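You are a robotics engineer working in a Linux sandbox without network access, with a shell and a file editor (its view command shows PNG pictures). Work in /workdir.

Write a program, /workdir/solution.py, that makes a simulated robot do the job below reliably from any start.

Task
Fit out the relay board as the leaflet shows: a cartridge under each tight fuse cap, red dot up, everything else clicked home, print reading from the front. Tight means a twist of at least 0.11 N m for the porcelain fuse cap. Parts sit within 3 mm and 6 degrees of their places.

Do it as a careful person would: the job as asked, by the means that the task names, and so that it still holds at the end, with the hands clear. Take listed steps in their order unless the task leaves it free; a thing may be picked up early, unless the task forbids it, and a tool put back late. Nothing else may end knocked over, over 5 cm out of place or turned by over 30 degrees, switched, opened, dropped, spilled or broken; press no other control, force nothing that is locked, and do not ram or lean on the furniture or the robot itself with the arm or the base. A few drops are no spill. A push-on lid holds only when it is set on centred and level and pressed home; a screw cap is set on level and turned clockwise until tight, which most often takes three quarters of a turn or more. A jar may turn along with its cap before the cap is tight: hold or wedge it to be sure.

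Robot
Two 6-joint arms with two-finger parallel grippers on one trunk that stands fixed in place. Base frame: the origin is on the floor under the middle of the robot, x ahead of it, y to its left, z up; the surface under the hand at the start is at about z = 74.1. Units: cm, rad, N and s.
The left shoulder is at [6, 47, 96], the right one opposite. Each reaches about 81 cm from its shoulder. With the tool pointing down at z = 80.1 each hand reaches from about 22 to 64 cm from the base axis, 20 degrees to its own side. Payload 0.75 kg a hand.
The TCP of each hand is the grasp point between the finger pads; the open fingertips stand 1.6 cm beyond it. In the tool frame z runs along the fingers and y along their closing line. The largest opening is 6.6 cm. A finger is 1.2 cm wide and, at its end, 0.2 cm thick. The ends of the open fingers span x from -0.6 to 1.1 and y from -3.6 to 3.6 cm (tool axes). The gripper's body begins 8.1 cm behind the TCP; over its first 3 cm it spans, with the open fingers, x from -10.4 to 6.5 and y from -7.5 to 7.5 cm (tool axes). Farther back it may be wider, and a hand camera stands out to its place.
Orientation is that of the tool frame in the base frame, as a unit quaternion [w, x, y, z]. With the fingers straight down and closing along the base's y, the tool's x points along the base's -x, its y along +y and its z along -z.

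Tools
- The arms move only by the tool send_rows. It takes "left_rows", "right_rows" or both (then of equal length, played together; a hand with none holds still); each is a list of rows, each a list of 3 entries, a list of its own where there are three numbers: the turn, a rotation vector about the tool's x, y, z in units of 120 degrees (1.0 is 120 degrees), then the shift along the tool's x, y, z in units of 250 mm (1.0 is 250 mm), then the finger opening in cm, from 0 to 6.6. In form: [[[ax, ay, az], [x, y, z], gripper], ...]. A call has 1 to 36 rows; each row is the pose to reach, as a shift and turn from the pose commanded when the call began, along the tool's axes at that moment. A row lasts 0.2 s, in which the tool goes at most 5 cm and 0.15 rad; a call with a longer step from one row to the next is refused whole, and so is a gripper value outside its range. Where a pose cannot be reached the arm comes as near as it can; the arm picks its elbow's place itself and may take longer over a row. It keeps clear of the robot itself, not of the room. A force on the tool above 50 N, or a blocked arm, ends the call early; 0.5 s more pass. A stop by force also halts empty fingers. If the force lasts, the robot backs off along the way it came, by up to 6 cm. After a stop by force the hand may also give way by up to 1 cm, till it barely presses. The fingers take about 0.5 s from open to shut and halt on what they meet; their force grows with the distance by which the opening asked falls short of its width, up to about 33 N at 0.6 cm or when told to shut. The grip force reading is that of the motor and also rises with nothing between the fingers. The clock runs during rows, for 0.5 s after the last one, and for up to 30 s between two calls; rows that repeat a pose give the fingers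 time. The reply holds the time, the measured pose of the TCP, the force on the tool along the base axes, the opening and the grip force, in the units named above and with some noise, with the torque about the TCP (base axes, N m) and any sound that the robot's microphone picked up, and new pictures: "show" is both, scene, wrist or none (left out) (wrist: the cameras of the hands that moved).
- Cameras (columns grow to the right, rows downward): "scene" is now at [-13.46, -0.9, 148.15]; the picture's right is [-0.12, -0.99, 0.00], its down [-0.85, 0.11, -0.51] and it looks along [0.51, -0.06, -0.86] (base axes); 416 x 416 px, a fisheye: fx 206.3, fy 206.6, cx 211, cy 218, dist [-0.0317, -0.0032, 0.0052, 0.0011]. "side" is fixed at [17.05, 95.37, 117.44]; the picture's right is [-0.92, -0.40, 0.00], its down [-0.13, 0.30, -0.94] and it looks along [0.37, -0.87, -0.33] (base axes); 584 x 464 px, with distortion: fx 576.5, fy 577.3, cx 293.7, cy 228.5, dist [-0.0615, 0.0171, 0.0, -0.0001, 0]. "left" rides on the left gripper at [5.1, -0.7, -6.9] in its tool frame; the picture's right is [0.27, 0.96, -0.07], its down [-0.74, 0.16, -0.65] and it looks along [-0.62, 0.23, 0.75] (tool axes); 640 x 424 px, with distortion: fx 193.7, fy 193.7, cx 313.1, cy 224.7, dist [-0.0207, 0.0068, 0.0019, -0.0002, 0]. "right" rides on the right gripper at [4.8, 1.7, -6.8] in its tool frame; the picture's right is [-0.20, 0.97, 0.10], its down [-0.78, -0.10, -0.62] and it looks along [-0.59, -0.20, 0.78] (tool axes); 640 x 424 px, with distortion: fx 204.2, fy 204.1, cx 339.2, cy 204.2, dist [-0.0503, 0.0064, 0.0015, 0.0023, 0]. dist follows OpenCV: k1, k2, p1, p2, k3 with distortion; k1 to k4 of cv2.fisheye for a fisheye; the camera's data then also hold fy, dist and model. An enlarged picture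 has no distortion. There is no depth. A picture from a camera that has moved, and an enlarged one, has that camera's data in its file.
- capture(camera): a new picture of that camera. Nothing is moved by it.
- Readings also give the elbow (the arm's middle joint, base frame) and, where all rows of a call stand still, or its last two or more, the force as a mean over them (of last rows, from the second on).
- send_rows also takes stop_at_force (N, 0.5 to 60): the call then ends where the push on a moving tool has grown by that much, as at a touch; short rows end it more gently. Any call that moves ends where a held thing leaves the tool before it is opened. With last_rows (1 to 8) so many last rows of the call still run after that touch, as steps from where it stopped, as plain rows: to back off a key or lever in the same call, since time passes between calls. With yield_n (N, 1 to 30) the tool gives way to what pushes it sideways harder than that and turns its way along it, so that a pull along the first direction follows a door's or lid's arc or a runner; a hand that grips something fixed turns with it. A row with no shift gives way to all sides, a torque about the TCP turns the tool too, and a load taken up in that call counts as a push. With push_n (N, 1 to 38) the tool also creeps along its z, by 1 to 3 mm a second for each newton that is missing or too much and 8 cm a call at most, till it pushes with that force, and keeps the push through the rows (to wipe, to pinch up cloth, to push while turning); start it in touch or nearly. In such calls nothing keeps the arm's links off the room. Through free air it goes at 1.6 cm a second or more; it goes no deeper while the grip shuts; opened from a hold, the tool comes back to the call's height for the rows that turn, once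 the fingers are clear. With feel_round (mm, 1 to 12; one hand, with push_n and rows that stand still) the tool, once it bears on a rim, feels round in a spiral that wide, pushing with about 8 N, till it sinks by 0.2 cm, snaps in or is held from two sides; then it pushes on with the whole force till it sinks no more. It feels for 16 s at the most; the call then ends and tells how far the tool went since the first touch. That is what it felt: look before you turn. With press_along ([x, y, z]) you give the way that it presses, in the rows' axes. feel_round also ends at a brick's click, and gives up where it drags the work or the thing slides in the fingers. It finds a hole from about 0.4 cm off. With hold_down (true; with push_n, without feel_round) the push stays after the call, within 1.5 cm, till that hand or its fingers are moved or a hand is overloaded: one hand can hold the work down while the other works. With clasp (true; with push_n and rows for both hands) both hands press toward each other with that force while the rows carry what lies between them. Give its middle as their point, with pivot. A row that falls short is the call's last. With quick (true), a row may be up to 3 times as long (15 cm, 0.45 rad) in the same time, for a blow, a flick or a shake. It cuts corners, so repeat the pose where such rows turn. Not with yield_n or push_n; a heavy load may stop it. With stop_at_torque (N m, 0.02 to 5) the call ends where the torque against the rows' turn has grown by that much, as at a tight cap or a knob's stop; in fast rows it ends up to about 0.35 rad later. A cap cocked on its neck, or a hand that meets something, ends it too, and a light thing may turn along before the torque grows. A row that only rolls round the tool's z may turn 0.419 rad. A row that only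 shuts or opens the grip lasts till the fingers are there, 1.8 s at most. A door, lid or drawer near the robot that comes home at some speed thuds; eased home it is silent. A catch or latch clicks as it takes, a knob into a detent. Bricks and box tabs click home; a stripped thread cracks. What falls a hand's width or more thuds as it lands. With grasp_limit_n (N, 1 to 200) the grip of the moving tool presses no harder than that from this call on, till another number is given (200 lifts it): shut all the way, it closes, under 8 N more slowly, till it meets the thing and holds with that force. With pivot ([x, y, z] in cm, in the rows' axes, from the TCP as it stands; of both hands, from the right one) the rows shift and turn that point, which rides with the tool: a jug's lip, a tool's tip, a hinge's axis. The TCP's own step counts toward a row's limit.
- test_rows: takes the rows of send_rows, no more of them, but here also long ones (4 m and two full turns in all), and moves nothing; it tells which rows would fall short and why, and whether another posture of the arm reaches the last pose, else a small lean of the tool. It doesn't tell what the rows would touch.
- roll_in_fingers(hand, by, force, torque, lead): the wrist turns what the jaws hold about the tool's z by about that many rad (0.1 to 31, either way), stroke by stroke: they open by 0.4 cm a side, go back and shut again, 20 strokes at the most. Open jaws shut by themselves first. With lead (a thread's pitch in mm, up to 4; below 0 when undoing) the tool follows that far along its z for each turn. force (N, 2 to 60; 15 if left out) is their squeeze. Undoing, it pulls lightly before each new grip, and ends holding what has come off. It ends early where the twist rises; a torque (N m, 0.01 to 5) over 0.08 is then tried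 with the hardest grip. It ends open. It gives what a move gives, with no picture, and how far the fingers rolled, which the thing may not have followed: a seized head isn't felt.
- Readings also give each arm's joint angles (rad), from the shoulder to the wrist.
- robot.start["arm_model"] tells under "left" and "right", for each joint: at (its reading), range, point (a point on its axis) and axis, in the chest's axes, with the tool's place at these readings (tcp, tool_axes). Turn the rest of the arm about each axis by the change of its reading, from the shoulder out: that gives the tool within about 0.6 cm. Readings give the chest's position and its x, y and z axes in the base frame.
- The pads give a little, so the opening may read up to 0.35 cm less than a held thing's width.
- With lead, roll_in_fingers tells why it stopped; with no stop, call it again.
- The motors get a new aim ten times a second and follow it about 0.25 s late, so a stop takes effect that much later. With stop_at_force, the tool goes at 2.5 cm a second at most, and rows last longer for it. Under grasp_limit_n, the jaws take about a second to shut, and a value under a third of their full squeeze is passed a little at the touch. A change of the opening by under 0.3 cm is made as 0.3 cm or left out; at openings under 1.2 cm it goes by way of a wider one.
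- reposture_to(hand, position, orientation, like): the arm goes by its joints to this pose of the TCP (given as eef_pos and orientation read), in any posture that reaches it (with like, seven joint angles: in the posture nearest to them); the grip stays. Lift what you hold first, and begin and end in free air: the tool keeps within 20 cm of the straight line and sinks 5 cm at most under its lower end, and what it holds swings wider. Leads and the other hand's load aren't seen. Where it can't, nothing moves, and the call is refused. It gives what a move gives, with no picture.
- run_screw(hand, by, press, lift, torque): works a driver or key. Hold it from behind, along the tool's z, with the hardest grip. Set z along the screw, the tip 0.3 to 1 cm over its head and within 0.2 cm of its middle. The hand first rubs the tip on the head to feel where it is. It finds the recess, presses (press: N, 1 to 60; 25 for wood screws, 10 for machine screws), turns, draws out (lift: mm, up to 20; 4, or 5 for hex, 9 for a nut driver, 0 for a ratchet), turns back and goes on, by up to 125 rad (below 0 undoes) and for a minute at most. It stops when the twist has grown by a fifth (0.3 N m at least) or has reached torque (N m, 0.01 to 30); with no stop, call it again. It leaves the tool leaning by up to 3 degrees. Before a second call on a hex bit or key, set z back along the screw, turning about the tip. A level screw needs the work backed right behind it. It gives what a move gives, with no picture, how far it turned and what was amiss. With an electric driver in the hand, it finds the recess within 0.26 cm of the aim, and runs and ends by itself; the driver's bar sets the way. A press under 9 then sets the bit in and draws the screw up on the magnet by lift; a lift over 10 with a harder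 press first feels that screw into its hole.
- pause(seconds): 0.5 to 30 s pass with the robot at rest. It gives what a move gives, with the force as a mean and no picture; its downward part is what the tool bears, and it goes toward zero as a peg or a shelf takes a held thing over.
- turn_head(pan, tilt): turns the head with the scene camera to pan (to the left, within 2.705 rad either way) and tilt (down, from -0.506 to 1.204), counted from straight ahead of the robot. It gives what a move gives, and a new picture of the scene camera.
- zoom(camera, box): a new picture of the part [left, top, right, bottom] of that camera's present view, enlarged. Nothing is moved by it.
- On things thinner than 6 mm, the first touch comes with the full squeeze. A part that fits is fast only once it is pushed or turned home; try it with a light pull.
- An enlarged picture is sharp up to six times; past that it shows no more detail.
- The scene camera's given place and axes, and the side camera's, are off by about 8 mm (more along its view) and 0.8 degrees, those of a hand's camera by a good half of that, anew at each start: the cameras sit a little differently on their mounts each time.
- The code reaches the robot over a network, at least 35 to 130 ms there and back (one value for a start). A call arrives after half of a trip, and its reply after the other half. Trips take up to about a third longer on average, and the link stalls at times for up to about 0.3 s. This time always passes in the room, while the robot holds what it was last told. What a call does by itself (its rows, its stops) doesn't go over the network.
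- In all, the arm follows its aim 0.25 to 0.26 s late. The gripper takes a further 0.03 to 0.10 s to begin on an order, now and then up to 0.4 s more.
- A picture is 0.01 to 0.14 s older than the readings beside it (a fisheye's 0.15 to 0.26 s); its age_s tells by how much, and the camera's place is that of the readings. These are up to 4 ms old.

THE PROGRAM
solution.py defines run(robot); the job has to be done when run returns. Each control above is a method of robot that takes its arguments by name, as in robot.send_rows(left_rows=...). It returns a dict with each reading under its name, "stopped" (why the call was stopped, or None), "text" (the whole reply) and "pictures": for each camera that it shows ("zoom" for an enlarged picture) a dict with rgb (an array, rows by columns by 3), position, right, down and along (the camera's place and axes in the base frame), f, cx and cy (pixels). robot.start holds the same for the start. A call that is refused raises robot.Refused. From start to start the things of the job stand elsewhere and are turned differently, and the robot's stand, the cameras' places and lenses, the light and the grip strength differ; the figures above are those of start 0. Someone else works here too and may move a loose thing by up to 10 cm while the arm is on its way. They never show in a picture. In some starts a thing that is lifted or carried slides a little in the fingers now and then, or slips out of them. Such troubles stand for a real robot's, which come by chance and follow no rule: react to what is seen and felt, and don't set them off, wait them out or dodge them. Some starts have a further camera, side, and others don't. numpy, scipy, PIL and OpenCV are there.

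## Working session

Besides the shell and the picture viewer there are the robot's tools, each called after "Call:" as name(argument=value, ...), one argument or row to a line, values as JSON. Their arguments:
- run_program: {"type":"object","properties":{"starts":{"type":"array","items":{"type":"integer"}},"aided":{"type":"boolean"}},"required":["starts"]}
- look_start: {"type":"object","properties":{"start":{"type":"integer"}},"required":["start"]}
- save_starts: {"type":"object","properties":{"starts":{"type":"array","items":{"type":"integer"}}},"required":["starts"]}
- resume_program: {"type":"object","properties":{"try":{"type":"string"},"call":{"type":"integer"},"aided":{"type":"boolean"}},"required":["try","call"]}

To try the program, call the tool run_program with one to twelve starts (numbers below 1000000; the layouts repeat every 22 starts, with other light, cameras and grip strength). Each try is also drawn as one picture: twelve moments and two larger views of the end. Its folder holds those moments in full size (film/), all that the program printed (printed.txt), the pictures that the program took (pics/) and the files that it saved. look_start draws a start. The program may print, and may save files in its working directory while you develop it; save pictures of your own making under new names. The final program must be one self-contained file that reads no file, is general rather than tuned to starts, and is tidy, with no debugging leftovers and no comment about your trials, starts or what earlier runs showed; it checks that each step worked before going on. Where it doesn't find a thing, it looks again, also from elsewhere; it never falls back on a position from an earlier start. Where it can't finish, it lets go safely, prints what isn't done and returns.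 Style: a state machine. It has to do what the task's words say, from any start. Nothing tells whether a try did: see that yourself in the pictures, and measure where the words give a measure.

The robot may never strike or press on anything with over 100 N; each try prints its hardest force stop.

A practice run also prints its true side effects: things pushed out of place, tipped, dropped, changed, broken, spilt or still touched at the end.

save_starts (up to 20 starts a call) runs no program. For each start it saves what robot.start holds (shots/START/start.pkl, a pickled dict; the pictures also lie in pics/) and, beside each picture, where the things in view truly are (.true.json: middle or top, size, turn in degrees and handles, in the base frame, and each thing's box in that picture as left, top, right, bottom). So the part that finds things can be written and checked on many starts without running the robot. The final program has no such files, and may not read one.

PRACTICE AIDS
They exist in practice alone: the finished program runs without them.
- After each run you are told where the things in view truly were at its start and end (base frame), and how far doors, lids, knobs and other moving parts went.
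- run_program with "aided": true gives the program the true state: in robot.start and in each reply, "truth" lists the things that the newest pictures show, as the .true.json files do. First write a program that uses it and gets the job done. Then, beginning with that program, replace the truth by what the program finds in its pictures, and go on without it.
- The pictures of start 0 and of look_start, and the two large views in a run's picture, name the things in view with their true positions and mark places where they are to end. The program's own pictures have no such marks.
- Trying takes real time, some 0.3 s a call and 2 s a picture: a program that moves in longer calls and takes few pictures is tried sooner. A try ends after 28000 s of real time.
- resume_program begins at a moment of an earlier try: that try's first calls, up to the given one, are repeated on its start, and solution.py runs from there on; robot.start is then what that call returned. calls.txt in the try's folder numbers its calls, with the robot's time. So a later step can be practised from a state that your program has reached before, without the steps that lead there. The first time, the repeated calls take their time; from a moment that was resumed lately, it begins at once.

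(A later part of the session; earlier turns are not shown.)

```bash
cd /workdir && for f in $(grep -l "left the" runs/0*/log.txt); do echo == $f; grep -B8 -A1 "SETBACK.*left the" $f | grep -E "inspect|SETBACK|carry|align|set_down" | cut -c1-200; done; ls runs | awk -F_ '{print $1}' | uniq -c | tr '\n' ' '; python dev/tl.py 026 16
```

```text
== runs/019_start14/log.txt
#1251 t1948 r1705 inspect orange terminal block fit left cost 1.96 tilt 15 [29.05 35.61]
#1259 t1960 r1711 carry
SETBACK stopped in row 8 (left hand): the held thing left the tool; the commanded pose is now the measured one
== runs/019_start18/log.txt
#538 t896 r862 inspect timer fit right cost 2.28 tilt 45 [ 41.32 -16.45]
#547 t909 r869 carry
SETBACK stopped in row 7 (right hand): the held thing left the tool; the commanded pose is now the measured one
== runs/019_start8/log.txt
#884 t1123 r1176 inspect timer stage left cost 3.00 tilt 10 [38.13 26.93]
#906 t1156 r1194 carry
SETBACK stopped in row 5 (left hand): the held thing left the tool; the commanded pose is now the measured one
== runs/025_start23/log.txt
#661 t1144 r1091 inspect timer stage left cost 3.36 tilt 5 [34.51 33.2 ]
#676 t1169 r1106 carry
SETBACK stopped in row 11 (left hand): the held thing left the tool; the commanded pose is now the measured one
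== runs/025_start24/log.txt
#431 t868 r848 inspect contact block fit left cost 2.04 tilt 40 [32.  0.]
#438 t889 r861 carry
SETBACK stopped in row 5 (left hand): the held thing left the tool; the commanded pose is now the measured one
== runs/026_start24/log.txt
#1123 t2214 r2225 inspect orange terminal block fit left cost 1.61 tilt 10 [44.76 40.83]
#1129 t2224 r2231 carry
#1131 t2230 r2236 align
SETBACK stopped in row 4 (left hand): the held thing left the tool; the commanded pose is now the measured one
== runs/026_start25/log.txt
#760 t1396 r1309 inspect blue relay fit left cost 1.45 tilt 30 [39.78 24.12]
#768 t1407 r1317 carry
SETBACK stopped in row 13 (left hand): the held thing left the tool; the commanded pose is now the measured one
== runs/026_start32/log.txt
#594 t1259 r1411 inspect contact block stage right cost 0.86 tilt 35 [ 42.68 -16.48]
#596 t1269 r1417 inspect contact block stage right cost 1.02 tilt 35 [ 42.53 -16.53]
#603 t1279 r1423 carry
SETBACK stopped in row 9 (right hand): the held thing left the tool; the commanded pose is now the measured one
      1 002       1 004      11 005       1 006       1 007       1 008       2 009       3 010       1 011       1 012       1 013       1 014       1 015       1 016       8 017       3 018      12 019       1 020       1 021       1 022       1 023       1 024       8 025       8 026 026_start19 ok 15
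    #52 car.fL !DROP6#60 car.fL OK 
    #428 aux.sR !DROP9#438 search#453 aux.sR (1.38/90) aux.sR aux.fL OK 
    #537 tim.fR !DROP8#548 tim.fR !the arm fell short#580 !force#584 tim.fR !reach#602 search#618 tim.sR (0.48/90) search#635 tim.sR (0.45/90) search#650 tim.sR ...84 OK
    #1146 oR.fL !DROP7#1156 oR.fL OK 
    search#1206 oR.sL (1.22/90) oR.sR (1.16/90) oR.sR oR.sR oR.fL OK 
026_start24 ok 16
    #52 car.fL !DROP9#61 car.fL OK 
    search#126 car.sL (1.47/90) car.fL OK 
    #179 cap.fL !DROP8#186 cap.fL OK 
    search#392 cap.sL (1.38/180) cap.sL (1.29/90) cap.sL (1.52/90) cap.fL OK 
    #517 aux.sR !DROP8#524 search#539 aux.sR (1.07/90) search#563 aux.sR (1.31/90) aux.sL (1.40/90) aux.fL OK 
    #757 oR.fL !DROP8#764 oR.fL OK 
    search#804 oR.sL (1.17/90) !empty#809 search#828 oR.sL (1.19/90) !empty#833 search#854 oR.sL (1.44/90) oR.sR (1.25/90) oR.sR oR.fL OK 
    #966 cov.sR !DROP6#977 cov.sR cov.fL OK 
    #1123 oT.fL !SLIP#1131 search#1146 search#1231 
026_start25 ok 11
    #52 car.fL !DROP7#71 car.fL OK 
    search#143 car.sL (1.57/90) car.fL OK 
    #216 cap.fL !DROP6#225 cap.fL OK 
    search#408 cap.sL (0.75/90) search#451 search#510 aux.sR aux.fL OK 
    #619 tim.sR !DROP5#626 tim.sR tim.fR OK 
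    #760 bR.fL !SLIP#768 search#783 cap.sL (0.75/90) search#867 search#930 cap.sL (0.84/101) search#950 cap.sL (0.75/90) search#1038 cap.sL (0.71/101) ...49 OK
    #1559 cov.dR cov.sR !DROP7#1590 cov.sR cov.fL !blocked#1643 put_aside#1676 cov.fL !blocked#1702 put_aside#1739 !blocked#1746 cov.fL !blocked#1802 put_aside#1843 cov.fL ...65 !force#2195
026_start28 ok 17
    #52 car.fL !DROP6#58 car.fL OK 
    #377 cap.fL retry put_aside#417 cap.fL retry put_aside#471 cap.fL retry put_aside#531 cap.fL retry OK 
    #636 aux.sR !DROP5#649 aux.sR (1.21/0) aux.fL OK 
    #718 tim.sR !DROP6#728 tim.sR tim.fR OK 
    search#796 tim.sR (1.73/90) tim.sR (1.71/90) tim.fR tim.fR OK 
    #1125 gT.fL !DROP9#1135 search#1150 gT.sL (1.74/90) gT.fL OK 
026_start31 ok 17
    #52 car.fL !DROP5#60 car.fL OK 
    #178 cap.fL !DROP8#185 cap.fL retry OK 
    search#394 cap.sL (1.67/90) cap.sL (1.70/90) cap.fL OK 
    #530 aux.fL !DROP5#538 aux.sR aux.fL OK 
    #605 tim.fR !DROP9#616 tim.fR OK 
    #956 gT.fL !DROP8#962 gT.fL OK 
    #1002 oT.fL !DROP7#1010 oT.fL OK 
026_start32 ok 12
    #52 car.fL !DROP8#66 car.fL OK 
    search#130 car.sL (1.58/90) car.sL (1.61/90) car.sL (1.62/90) car.fL OK 
    #197 cap.fL !DROP10#208 cap.fL OK 
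    #517 aux.fR !DROP7#529 search#543 aux.sR (1.25/180) aux.sR (1.22/180) search#560 aux.sR (1.20/180) search#575 aux.sR (1.23/180) aux.sR (1.18/180) ...45 OK
    #949 oR.fL !DROP9#958 oR.fL OK 
    search#1000 oR.sL (1.57/90) oR.sL (1.62/90) oR.sR oR.fL OK 
    #1090 cov.sR !DROP8#1099 cov.sR (1.09/0) cov.sR cov.fL (1.13/0) cov.dR cov.sR cov.fL retry put_aside#1260 !reach#1262 put_aside#1263 !reach#1265 ...59 let_go#1328
026_start33 ok 12
    #52 car.fL !DROP6#68 car.fL OK 
    #503 aux.fL !DROP10#512 search#526 search#589 tim.fR !DROP5#663 tim.fR OK 
    #753 bR.fL !blocked#786 bR.fL retry OK 
    #913 oR.fL retry OK 
    #977 cov.sR cov.fL retry put_aside#1056 cov.fL retry put_aside#1116 cov.fL retry put_aside#1183 cov.fL retry !reach#1227 put_aside#1231 !reach#1231 ...80 !reach#1667
026_start34 ok 17
    #143 cap.fL !DROP10#149 cap.fL OK 
    search#372 cap.sL (1.80/90) cap.sL (1.87/90) cap.fL OK 
    #628 bR.fL !DROP5#635 bR.fL OK 
    search#682 bR.sL (1.34/90) bR.sR bR.fL OK 
    #883 cov.dR cov.fR retry OK 
    #953 gT.fL !DROP6#969 search#984 gT.sL (1.68/90) gT.fL OK 
```

```bash
cd /workdir && cat tmp/c1.py; dev/lg.sh 026_start28 60 180 150 | grep -v "^#.*\(carry\|fasten\|choose\|take\)" | head -70
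```

```text
import sys;sys.path.insert(0,'dev')
from lib import *
S=module('h')
for run in sorted(os.path.basename(r) for r in glob.glob('runs/'+sys.argv[1]+'*')):
    L=open(f'runs/{run}/log.txt').read().split('\n');st=[(int(l.split()[0][1:]),l.split()[3]) for l in L if l.startswith('#')];D=snaps(run,S);out=[]
    for e,d in zip(D,D[1:]):
        if hasattr(d,'view') and d.cur is not None and d.parts[d.cur][0]==0 and [s for n,s in st if n<e.n][-1]=='verify' and d.n==e.n+1:
            b=bench_of(d,S);p=b.parts[d.cur];F=(S.fingers_shape(d.width),d.tool);sh=p.kind.shape
            B,_=S.fit_edges([e.get()],b.board_shape,b.board,b.board,S.spread(.25,.8,np.linalg.inv(b.board)@d.tool),[F,*b.things()],(8,3));H=B@np.linalg.inv(b.board)@p.place
            P,s=S.fit_edges([d.get().reduced(2)],sh,H,H,S.spread((.05,.05,.2),(2,2,1.5)),[F,*b.scene(p)],(8,4))
            out.append('%s %s %.2f'%(((S.apply(P,(0,0,5))-S.apply(H,(0,0,5)))*10).round(1),((P-H)[:2,3]*10).round(1),s))
    print(run[2:3]+run[9:],*out,sep=' | ')
#61 survey
 missing []
#72 inspect fuse cartridge fit left cost 2.10 tilt 30 [51.36 46.56]
 seen 1.64 [1.8 2.5 0.0 0.0 0.0 0.0] lean 0
 red 1.03
 hold [-0.3 0.2 -0.1 0.1 0.1 -0.0] 0.68 0.69 w 2.05 2.22
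#90 align
 bring 1.86 at 1.67 [0.26 0.04] F [ 4.3 -2.2 -2. ]
 hold [0.2 -0.4 0.7 -0.1 0.1 0.1] 0.78 0.78 w 2.05 2.22
 board [-0.6 -0.3 -0.1 0.0 -0.0 0.1] 0.67
#108 insert
#109 press
 push 8 h 0.13 [ 1.54 -1.59 7.02 -0.33 -0.1 0.16] F [ 6.53 -4.58 5.87]
 push 15 h 0.04 [ 1.5 -1.37 0.9 -0.39 -0.16 0.13] F [ 4.15 -2.88 18.97]
 push 0 h 0.06 [ 1.6 -1.05 -0.19 -0.33 -0.29 0.03] F [-6.3 4.14 4.41]
#112 release
#114 verify
 board [-0.2 0.1 -0.1 0.0 -0.0 0.0] 0.74
 VERDICT fuse cartridge ok [-0.04 -0.01 -1.45 0.02 -0.56 -0.31] 0.75 True
#117 inspect fuse cartridge fit left cost 1.59 tilt 20 [55.56 27.2 ]
 seen 1.75 [0.9 0.9 0.0 -0.0 0.0 0.0] lean 0
 red 0.94
 hold [1.0 0.5 -0.4 0.0 -0.5 -0.0] 0.79 0.79 w 2.05 2.22
#125 align
 bring 1.86 at 1.78 [ 0.71 -0.31] F [ 0.2 -0.8 1.5]
 hold [0.6 -0.8 0.6 -0.1 0.1 0.1] 0.77 0.75 w 2.05 2.22
 board [-0.4 0.0 -0.2 0.1 -0.1 0.0] 0.69
#132 insert
#133 press
 push 8 h -0.02 [ 1.62 -0.71 7.25 -0.36 -0.25 -0.1 ] F [ 5.17 -3.06 8.34]
 push 15 h -0.06 [ 0.67 -0.69 0.44 -0.12 -0.02 -0.15] F [ 2.89 -1.52 21.31]
 push 0 h -0.03 [ 0.76 -0.67 -0.29 -0.1 0. -0.07] F [-2.5 1.77 8.54]
#136 release
#138 verify
 board [-0.1 0.1 0.1 0.1 -0.1 0.0] 0.69
 VERDICT fuse cartridge ok [-0.14 0.06 -0.31 0. -0.14 -0.01] 0.90 True
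#141 inspect fuse cartridge fit left cost 1.25 tilt 10 [44.93 27.24]
 seen 1.84 [0.7 0.6 0.0 0.0 0.0 0.0] lean 0
 red 0.76
 hold [0.6 0.2 -0.2 0.1 -0.2 -0.1] 0.74 0.76 w 2.05 2.22
#149 align
 bring 1.86 at 1.61 [ 1. -0.] F [-0.6 -0.4 0.9]
 hold [-0.1 -0.2 -0.0 0.1 0.2 -0.0] 0.86 0.84 w 2.05 2.22
 board [-0.2 -0.1 -0.2 0.0 0.2 0.0] 0.64
#157 insert
#158 press
 push 8 h 0.12 [ 2.36 -1.26 6.94 -0.4 -0.61 0.21] F [ 1. -0.83 6.62]
 push 15 h 0.01 [ 1.94 -1.24 1.12 -0.24 -0.24 0.19] F [ 1.52 -0.98 20.51]
 push 0 h 0.03 [ 2.15 -1.16 -0.2 -0.26 -0.36 -0.03] F [-3.52 1.19 6.54]
#161 release
#163 verify
 board [0.1 0.4 -0.5 -0.1 0.1 -0.1] 0.63
 VERDICT fuse cartridge ok [-0.41 -0.07 -0.59 0.15 -1.2 -0.03] 0.91 True
#166 inspect fuse cap fit left cost 5.83 tilt 35 [59.71 34.56]
 seen 1.79 [-0.3 1.0 -0.0 0.0 -0.0 0.0] lean 0
 hold [0.3 -0.1 -0.5 0.0 -0.2 -0.0] 0.76 0.72 w 3.42 3.55
#174 align
 bring 4.40 at 4.11 [ 1.09 -0.8 ] F [ 1.1 -0.2 0.8]
 hold [0.1 0.0 -0.1 -0.0 -0.1 -0.0] 0.63 0.64 w 3.42 3.55
 board [-0.4 0.4 -0.5 -0.1 -0.1 -0.0] 0.62
```

```bash
cd /workdir && dev/lg.sh 026_start19 556 620 190 | grep -v "^#.*\(carry\|fasten\|choose\)" | head -50; python -c "
import pickle;s=pickle.load(open('shots/0/start.pkl','rb'));m=s['arm_model']['right']
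print([j['range'] for j in (m['joints'] if isinstance(m,dict) and 'joints' in m else m)])"; grep -h "inspect timer fit" runs/02[56]*/log.txt | awk '{print $7,$9,$11}' | sort | tr '\n' ';'
```

```text
#563 inspect timer fit right cost 10.21 tilt 60 [ 37.49 -13.98]
 seen 1.48 [2.2 2.6 0.0 -0.0 0.0 -0.4] lean 0
#565 take
 hold [-0.2 0.2 -0.5 0.1 0.0 -0.0] 0.60 0.55 w 4.10 4.12
#572 align
 bring 1.84 at 1.95 [ 0.31 -1.2 ] F [-0.2 -0.3 -3. ]
 hold [-0.0 -0.0 -0.2 0.1 -0.1 0.0] 0.58 0.59 w 4.10 4.12
 board [-0.2 1.1 1.2 0.3 0.1 0.1] 0.74
#579 insert
#580 press
 push 8 h -0.00 [ 1. 0.39 2.57 -0.01 -0.15 -0.17] F [ 2.35 2.67 10.81]
 push 15 h -0.03 [ 0.66 0.45 0.29 0.15 -0.01 -0.26] F [ 2.46 2.72 18.37]
 push 22 h -0.12 [ 0.69 0.71 0.93 0.38 0.05 -0.22] F [ 1.57 1.96 25.33]
 #584 send_rows: right hand out of reach, approached as far as the arm can: row 3 (row 3: joint 2 at its end (1 is at the shoulder); short by 0.8 cm and 0.017 rad) | heard: snap
SETBACK the arm fell short
#584 recover
 #586 send_rows: stopped in row 5 (right hand): the force on the tool passed its limit at 51 N (the readings are from after the stop); the commanded pose is now the measured one
SETBACK stopped in row 5 (right hand): the force on the tool passed its limit at 51 N (the readings are from after the stop); the commanded pose is now the measured one
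#586 recover
#589 survey
 missing [('timer', 1)]
#600 inspect timer fit right cost 14.99 tilt 55 [62.25 -0.65]
 seen 1.46 [-0.1 1.8 2.3 1.1 -0.1 -0.9] lean 1
#602 take
SETBACK a pose is out of reach
#605 recover
#607 survey
 missing [('timer', 1)]
#618 search
 cand timer 1.27 [0.1 -0.0 0.0 -0.0 -0.2 0.0] lean 90 [ 43.45 -19.67 76.1 ]
 cand timer 1.26 [0.2 -0.0 0.0 -0.0 -0.2 0.0] lean 90 [ 43.45 -19.67 76.1 ]
 cand timer 1.23 [-0.6 0.0 0.1 0.0 0.6 -0.0] lean 90 [ 43.44 -19.71 76.1 ]
right 0.00 10;right 0.08 15;right 0.14 10;right 0.18 25;right 0.33 30;right 0.37 30;right 0.40 30;right 0.67 35;right 0.70 35;right 0.76 25;right 0.83 40;right 0.95 30;right 1.04 35;right 1.12 35;right 1.74 45;right 1.75 45;right 1.80 45;right 10.21 60;right 14.99 55;right 2.54 25;right 3.17 60;right 3.30 50;right 3.33 60;right 3.40 65;right 3.90 50;right 4.20 50;right 4.61 50;right 4.76 55;right 5.19 60;right 5.23 45;right 5.28 50;right 5.33 55;right 5.58 60;right 5.58 60;right 5.70 55;right 8.68 60;Traceback (most recent call last):
  File "<string>", line 3, in <module>
    print([j['range'] for j in (m['joints'] if isinstance(m,dict) and 'joints' in m else m)])
           ~^^^^^^^^^
TypeError: string indices must be integers, not 'str'
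```

```bash
cd /workdir && python -c "
import pickle;s=pickle.load(open('shots/0/start.pkl','rb'));m=s['arm_model']['right']
print(m['range'])"; cat > tmp/q1.py <<'E'
import sys;sys.path.insert(0,'dev')
from lib import *
S,j=job_at('026_start19',580)
a=j.arm;print(j.state,a.joints,a.aim,a.offsets/S.DEG,np.linalg.norm(a.wrist(a.tool)))
T=j.tool_for(0);print(a.backward(T),np.linalg.norm(a.wrist(T)))
lev=a.jacobian(S.apply(T,j.hold[:3,3]))[2]/-100;print(lev,30*lev/S.STIFFNESS,a.play(a.joints))
b=j.bench;k=j.move.part.kind;home=b.on_board(j.seat,k.home);ob=b.obstacles(j.move.part)
G=S.grasps_of(k.holds,range(-70,91,5),j.arms,b.scale)
for c,g,sp in S.ranked(G,[S.rate(g,k,home,ob) for g in G])[:12]:
    print(round(c,1),g.arm.name,S.apply(g.pose,S.PAD),'tilt',round(np.arcsin(-g.pose[2,0])/S.DEG),g.arm.backward(home@g.pose),np.linalg.norm(g.arm.wrist(home@g.pose)).round(1))
E
python tmp/q1.py
```

```text
[[-3.05433, 3.05433], [-1.81514, 1.22173], [0.0, 0.0], [0.03491, 3.10669], [-3.05433, 3.05433], [-1.8326, 2.19911], [-3.05433, 3.05433]]
press [ 0.88  1.15  0.8  -1.19  0.68  1.53] [ 0.87  1.14  0.79 -1.19  0.69  1.52] [-0.51 -0.18 -0.09  0.45  0.53 -0.05] 57.86832070777328
[ 0.88  1.16  0.79 -1.2   0.68  1.53] 57.979192373885844
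[-0.    0.72  0.42  0.12  0.01 -0.  ] [-0.    0.08  0.06  0.03  0.   -0.  ] [[-0.    0.   -0.   -0.   -0.   -0.  ]
 [ 0.    0.04  0.01  0.    0.    0.  ]]
8.4 right [-0.   -1.35  5.3 ] tilt 60 [ 0.88  1.16  0.79 -1.2   0.69  1.54] 58.0
9.1 right [-0.   -1.35  5.3 ] tilt 55 [ 0.87  1.17  0.71 -1.    0.72  1.34] 58.6
9.5 right [-0.   -1.35  5.3 ] tilt 65 [ 0.89  1.17  0.84 -1.4   0.69  1.73] 57.5
inf left [0.   0.   5.09] tilt -70 None 89.3
inf left [0.   0.   5.09] tilt -65 None 88.6
inf left [0.   0.   5.09] tilt -60 None 87.8
inf left [0.   0.   5.09] tilt -55 None 87.0
inf left [0.   0.   5.09] tilt -50 None 86.1
inf left [0.   0.   5.09] tilt -45 None 85.1
inf left [0.   0.   5.09] tilt -40 None 84.0
inf left [0.   0.   5.09] tilt -35 None 82.9
inf left [0.   0.   5.09] tilt -30 None 81.8
```

```bash
cd /workdir && cat > tmp/e1.py <<'E'
import sys;sys.path.insert(0,'dev')
from ed import *
# push within the shoulder's range
ed('e','''JOINT_RANGE = np.array([[-1.7, -1.3, 0.2, -2.1, 0.12, -2.9], [1.7, 1.21, 2.9, 2.1, 2.1, 2.9]])''','''JOINT_RANGE = np.array([[-1.7, -1.3, 0.2, -2.1, 0.12, -2.9], [1.7, 1.218, 2.9, 2.1, 2.1, 2.9]])''')
ed('e','''        up, down = self.play(joints)
        aim = joints + force''','''        up, down = self.play(joints)
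        force = min(force, (JOINT_RANGE[1] - joints + up)[1] * STIFFNESS[1] / levers[1])
        aim = joints + force''')
ed('e','press down with this force."""','press down with this force, if the shoulder can."""')
ed('g','margin < 0.03','margin < 0.035')
# cartridge lean
ed('h','''        for force in (8, 15, 22, 29, 35):
            was_fast''','''        if not clicks:
            arm.move(self.tool_for(-0.15), 0.15, free=False)
        for force in (8, 15, 22, 29, 35):
            was_fast''')
ed('h','''        return self.release if self.is_fast else self.align

''','''        return self.align if not self.is_fast else self.release if clicks else self.straighten

    def straighten(self):
        """Pressing draws the hand aside, and a part that is held by friction alone would stay leaning."""
        self.arm.settle(self.tool_for(self.height()), PAD, 0.06, 0.6)
        return self.release

''')
# put aside: where it came from is always possible
ed('h','''        spots = [(*rate(grasp, kind, shift(z=0.5) @ spot, obstacles), spot) for spot in free_spots(kind, kind.rests(), obstacles)]
        cost, spin, spot = min(spots, key=lambda option: option[0] + 20 * lean_of(option[2]))
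''','''        spots = [(*rate(grasp, kind, shift(z=0.5) @ spot, obstacles), spot) for spot in free_spots(kind, kind.rests(), obstacles)]
        cost, spin, spot = min([*spots, (25, np.eye(4), self.origin)], key=lambda option: option[0] + 20 * lean_of(option[2]))
''')
ed('h','''        self.shut(FULL_GRIP)
''','''        self.origin = tool @ self.hold
        self.shut(FULL_GRIP)
''')
ed('h','self.wanted = self.seat = self.move = None','self.wanted = self.seat = self.move = self.origin = None')
edfun('g','plan_look','''
def plan_look(arms, point, distance, obstacles, views=()):
    """The cost, the arm and the tool's pose for a look at a point from above, from another side than some views."""
    options, sides = [], [unit(view.camera[:3, 3] - point) for view in views]
    for arm, yaw, tilt, aside in itertools.product(arms, range(-120, 121, 30), range(-15, 46, 15), (0, -0.45, 0.45)):
        tool = hand_pose(point, yaw, tilt) @ pose(-apply(arm.eye, distance * unit(np.array([aside, -0.3, 1]))))
        side = unit((tool @ arm.eye)[:3, 3] - point)
        cost = 5 * (1 - side[2]) + abs(aside) + sum(8 * max(1.1 - norm(side - other), 0) ** 2 for other in sides)
        options.append((cost + strain(arm, tool, OPEN, obstacles) / 2, arm, tool))
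    return min(options, key=first)
''')
ed('h','plan_look(self.arms, np.mean(points, 0), bench.obstacles())','plan_look(self.arms, np.mean(points, 0), 24, bench.obstacles())')
E
python tmp/e1.py
cat > dev/collect.py <<'E'
# ---- dev layer: lets parts fall and photographs them
LIMIT=3000;DROP={'on':None,'rng':None,'n':0,'kind':None}
_follow=Arm.follow
def _f(s,path,*a,**k):
    if DROP['on'] is not None and JOB[0].hold is not None and s is JOB[0].arm:
        j=JOB[0];u,DROP['on']=DROP['on'],None
        d=np.array([j.bench.off_board((s.forward(q)@j.hold)[:3,3]) for q in path]);ok=np.flatnonzero(d<4) if u<0.8 and (d<4).any() else np.arange(len(path)//4,len(path))
        n=int(DROP['rng'].choice(ok));_follow(s,path[:max(n-3,1)],*a,**k);s.opening=min(s.width+0.9,6.6);_follow(s,path[max(n-3,1):n+2],0.3)
        DROP['at']=(s.tool@j.hold)[:3,3];DROP['kind']=j.move.part.kind;j.bench.forget(j.move.part);j.hold=None;raise Setback('DROPPED at row 0')
    return _follow(s,path,*a,**k)
Arm.follow=_f
@wrapm(Job,'carry')
def _(s,go):
    if s.move.purpose=='fit' and (s.move.part.kind is not s.bench.kinds[0] or len(s.bench.open_seats(s.bench.kinds[0]))==1): DROP['on']=DROP['rng'].random()
    return go()
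NAMES=['fuse cartridge','porcelain fuse cap','auxiliary contact block','plug-in timer','blue plug-in relay','orange plug-in relay','duct cover','green terminal block','orange terminal block']
def collect(s):
    b=s.bench;k=DROP['kind'];DROP['kind']=None;p=DROP['at'].copy();p[2]=b.table+2
    ch=[c for c in b.changes()];log(' changes',[np.mean(c,0) for c in ch],'at',p)
    def truth():
        T=[t for t in s.robot.truth if t['name']==NAMES[b.kinds.index(k)] and all(norm((np.array(t['centre'])-q.middle)[:2])>2 for q in b.parts if q.kind is k)]
        return min(T,key=lambda t:norm(np.array(t['centre'])-p)) if T else None
    s.head.look(p,10);t=truth()
    if not t: s.robot.capture(camera='scene');t=truth()
    log(' truth',t and (t['centre'],t.get('turn'),t.get('size')))
    if t: p=np.array(t['centre'])+DROP['rng'].normal(0,0.7,3)
    views=[best_view(s.views,p)];F=[]
    for i in range(3):
        c,arm,tool=plan_look(s.arms,p,22,b.obstacles(),views);log(' look',c,arm.name)
        if np.isinf(c): break
        arm.opening=OPEN;s.travel(arm,tool);views.append(arm.look(p,k.shape.radius+4));F.append((arm.width,arm.tool))
    SNAP.append(dict(n=s.robot.n,tiles=[pack(v) for v in views],fingers=F,point=p,kind=b.kinds.index(k),t=t,at=DROP['at'],changes=ch,board=b.board,scale=b.scale,parts=[(b.kinds.index(q.kind),q.place,q.seat) for q in b.parts]))
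    return s.choose
Job.collect=collect
def choose(s):
    b=s.bench;DROP['rng']=rng=DROP['rng'] or np.random.default_rng(int(b.board[1,3]*1e4)%9973)
    if 'order' not in DROP: DROP['order']=[0]+list(rng.permutation([1,2,3,int(rng.integers(4,6)),6,int(rng.integers(7,9))]))
    if DROP['kind']: DROP['order'].pop(0);return s.collect
    while DROP['order']:
        k=b.kinds[DROP['order'][0]];seat=b.open_seats(k)[0];s.attempts[k,seat]+=1
        m=cheapest(plan_move(b,s.arms,p,seat) for p in b.parts if p.kind is k and not p.seat)
        if m and s.attempts[k,seat]<6: s.wanted,s.seat,s.move=k,seat,m;return s.inspect
        DROP['order'].pop(0)
    return s.finish
Job.choose=choose
E
python - <<'E'
import json,glob
f=glob.glob('/workdir/shots/0/pics/*.true.json')[0];print(json.load(open(f))['things'][0])
import pickle
for r in glob.glob('/workdir/runs/01[3-6]*/snap.pkl'):
    for d in pickle.load(open(r,'rb')):
        if d.get('truth'): print(r,type(d['truth']),str(d['truth'])[:400]);break
E
python dev/build.py dev/dbg.py dev/collect.py
```

```text
{'name': 'fuse cartridge', 'centre': [49.7, 31.5, 76.6], 'size': [2.1, 2.1, 5.0], 'yaw': -73.0, 'tilt': 0, 'foot_top_z': [74.1, 79.1], 'box': [249, 312, 265, 350]}
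/workdir/runs/014_start0/snap.pkl <class 'list'> [{'name': 'fuse cartridge', 'centre': [49.7, 31.5, 76.6], 'size': [2.1, 2.1, 5.0], 'yaw': -73.0, 'tilt': 0, 'foot_top_z': [74.1, 79.1]}, {'name': 'fuse cartridge', 'centre': [53.9, 37.4, 76.6], 'size': [2.1, 2.1, 5.0], 'yaw': -49.0, 'tilt': 0, 'foot_top_z': [74.1, 79.1]}, {'name': 'fuse cartridge', 'centre': [61.7, 40.8, 76.6], 'size': [2.1, 2.1, 5.0], 'yaw': -74.0, 'tilt': 0, 'foot_top_z': [74.1,
/workdir/runs/016_start0/snap.pkl <class 'list'> [{'name': 'porcelain fuse cap', 'centre': [60.2, 14.3, 80.1], 'size': [3.4, 3.4, 4.1], 'yaw': -126.0, 'tilt': 0, 'foot_top_z': [78.1, 82.2]}, {'name': 'porcelain fuse cap', 'centre': [60.3, 8.2, 80.4], 'size': [3.4, 3.4, 4.1], 'yaw': 65.0, 'tilt': 0, 'foot_top_z': [78.3, 82.4]}, {'name': 'porcelain fuse cap', 'centre': [60.2, 20.3, 80.0], 'size': [3.4, 3.4, 4.1], 'yaw': 161.0, 'tilt': 0, 'foot_top
/workdir/runs/013_start0/snap.pkl <class 'list'> [{'name': 'fuse cartridge', 'centre': [49.7, 31.5, 76.6], 'size': [2.1, 2.1, 5.0], 'yaw': -73.0, 'tilt': 0, 'foot_top_z': [74.1, 79.1]}, {'name': 'fuse cartridge', 'centre': [53.9, 37.4, 76.6], 'size': [2.1, 2.1, 5.0], 'yaw': -49.0, 'tilt': 0, 'foot_top_z': [74.1, 79.1]}, {'name': 'fuse cartridge', 'centre': [61.7, 40.8, 76.6], 'size': [2.1, 2.1, 5.0], 'yaw': -74.0, 'tilt': 0, 'foot_top_z': [74.1,
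```

```bash
cd /workdir && python - <<'E'
import sys;sys.path.insert(0,'dev')
from ed import *
ed('dev/collect.py','''    s.head.look(p,10);t=truth()
    if not t: s.robot.capture(camera='scene');t=truth()
    log(' truth',t and (t['centre'],t.get('turn'),t.get('size')))''','''    s.robot.capture(camera='scene');t=truth()
    log(' truth',k.name,t and (t['centre'],t.get('yaw'),t.get('tilt')))''')
E
python dev/build.py dev/dbg.py dev/collect.py
cat > tmp/q2.py <<'E'
import sys;sys.path.insert(0,'dev')
from lib import *
S,j=job_at('026_start19',580);b=j.bench
for p in ([62,0,78],[45,10,78],[30,0,76],[60,40,76],[50,-25,76],[70,5,76]):
    p=np.array(p,float);V=[types.SimpleNamespace(camera=S.shift(-13,0,148))];t=time.time();o=[]
    for i in range(3):
        c,a,T=S.plan_look(j.arms,p,22,b.obstacles(),V);V.append(types.SimpleNamespace(camera=T@a.eye));o+=[round(c,1),a.name,S.unit((T@a.eye)[:3,3]-p)]
    print(p,*o,round(time.time()-t,1))
E
python tmp/q2.py
```

```text
[62.  0. 78.] 3.1 left [-0.42  0.77  0.47] 3.6 right [-0.54 -0.74  0.41] 7.8 right [-0.2  -0.93  0.29] 0.1
[45. 10. 78.] 0.8 left [0.28 0.45 0.85] 2.3 right [-0.1  -0.77  0.63] 3.4 left [-0.42  0.77  0.47] 0.1
[30.  0. 76.] 1.0 left [0.28 0.45 0.85] 1.3 right [ 0.21 -0.55  0.81] 4.2 left [-0.45  0.72  0.54] 0.2
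[60. 40. 76.] 0.4 left [0.03 0.02 1.  ] 2.3 left [-0.35  0.64  0.68] 4.1 left [-0.07 -0.84  0.54] 0.1
[ 50. -25.  76.] 0.5 right [ 0.09 -0.35  0.93] 1.8 right [0.1  0.58 0.81] 3.3 right [-0.54 -0.74  0.41] 0.1
[70.  5. 76.] 3.0 left [-0.42  0.77  0.47] 5.4 right [-0.64 -0.71  0.29] 9.1 left [-0.69  0.48  0.54] 0.1
```

```bash
cd /workdir && python - <<'E'
import sys;sys.path.insert(0,'dev')
from ed import *
ed('g','range(-120, 121, 30), range(-15, 46, 15)','range(0, 360, 20), range(-60, 46, 15)')
E
python tmp/q2.py; python dev/build.py dev/dbg.py dev/collect.py
```

```text
[62.  0. 78.] 1.3 right [-0.01 -0.64  0.77] 1.5 left [-0.1   0.46  0.88] 5.1 left [-0.42  0.77  0.47] 0.2
[45. 10. 78.] 0.7 left [0.22 0.42 0.88] 1.3 right [ 0.2  -0.61  0.77] 3.6 left [-0.42  0.77  0.47] 0.4
[30.  0. 76.] 0.7 right [0.36 0.03 0.93] 2.2 right [ 0.04 -0.77  0.63] 2.5 left [-0.11  0.72  0.68] 0.5
[60. 40. 76.] 0.4 left [0.03 0.02 1.  ] 2.3 left [-0.35  0.64  0.68] 4.0 left [-0.15 -0.71  0.68] 0.3
[ 50. -25.  76.] 0.3 right [ 0.35 -0.1   0.93] 2.1 right [-0.23 -0.74  0.63] 2.9 right [-0.01  0.59  0.81] 0.4
[70.  5. 76.] 2.0 left [-0.25  0.4   0.88] 5.2 left [-0.42  0.77  0.47] 6.2 right [-0.51 -0.81  0.29] 0.2
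```

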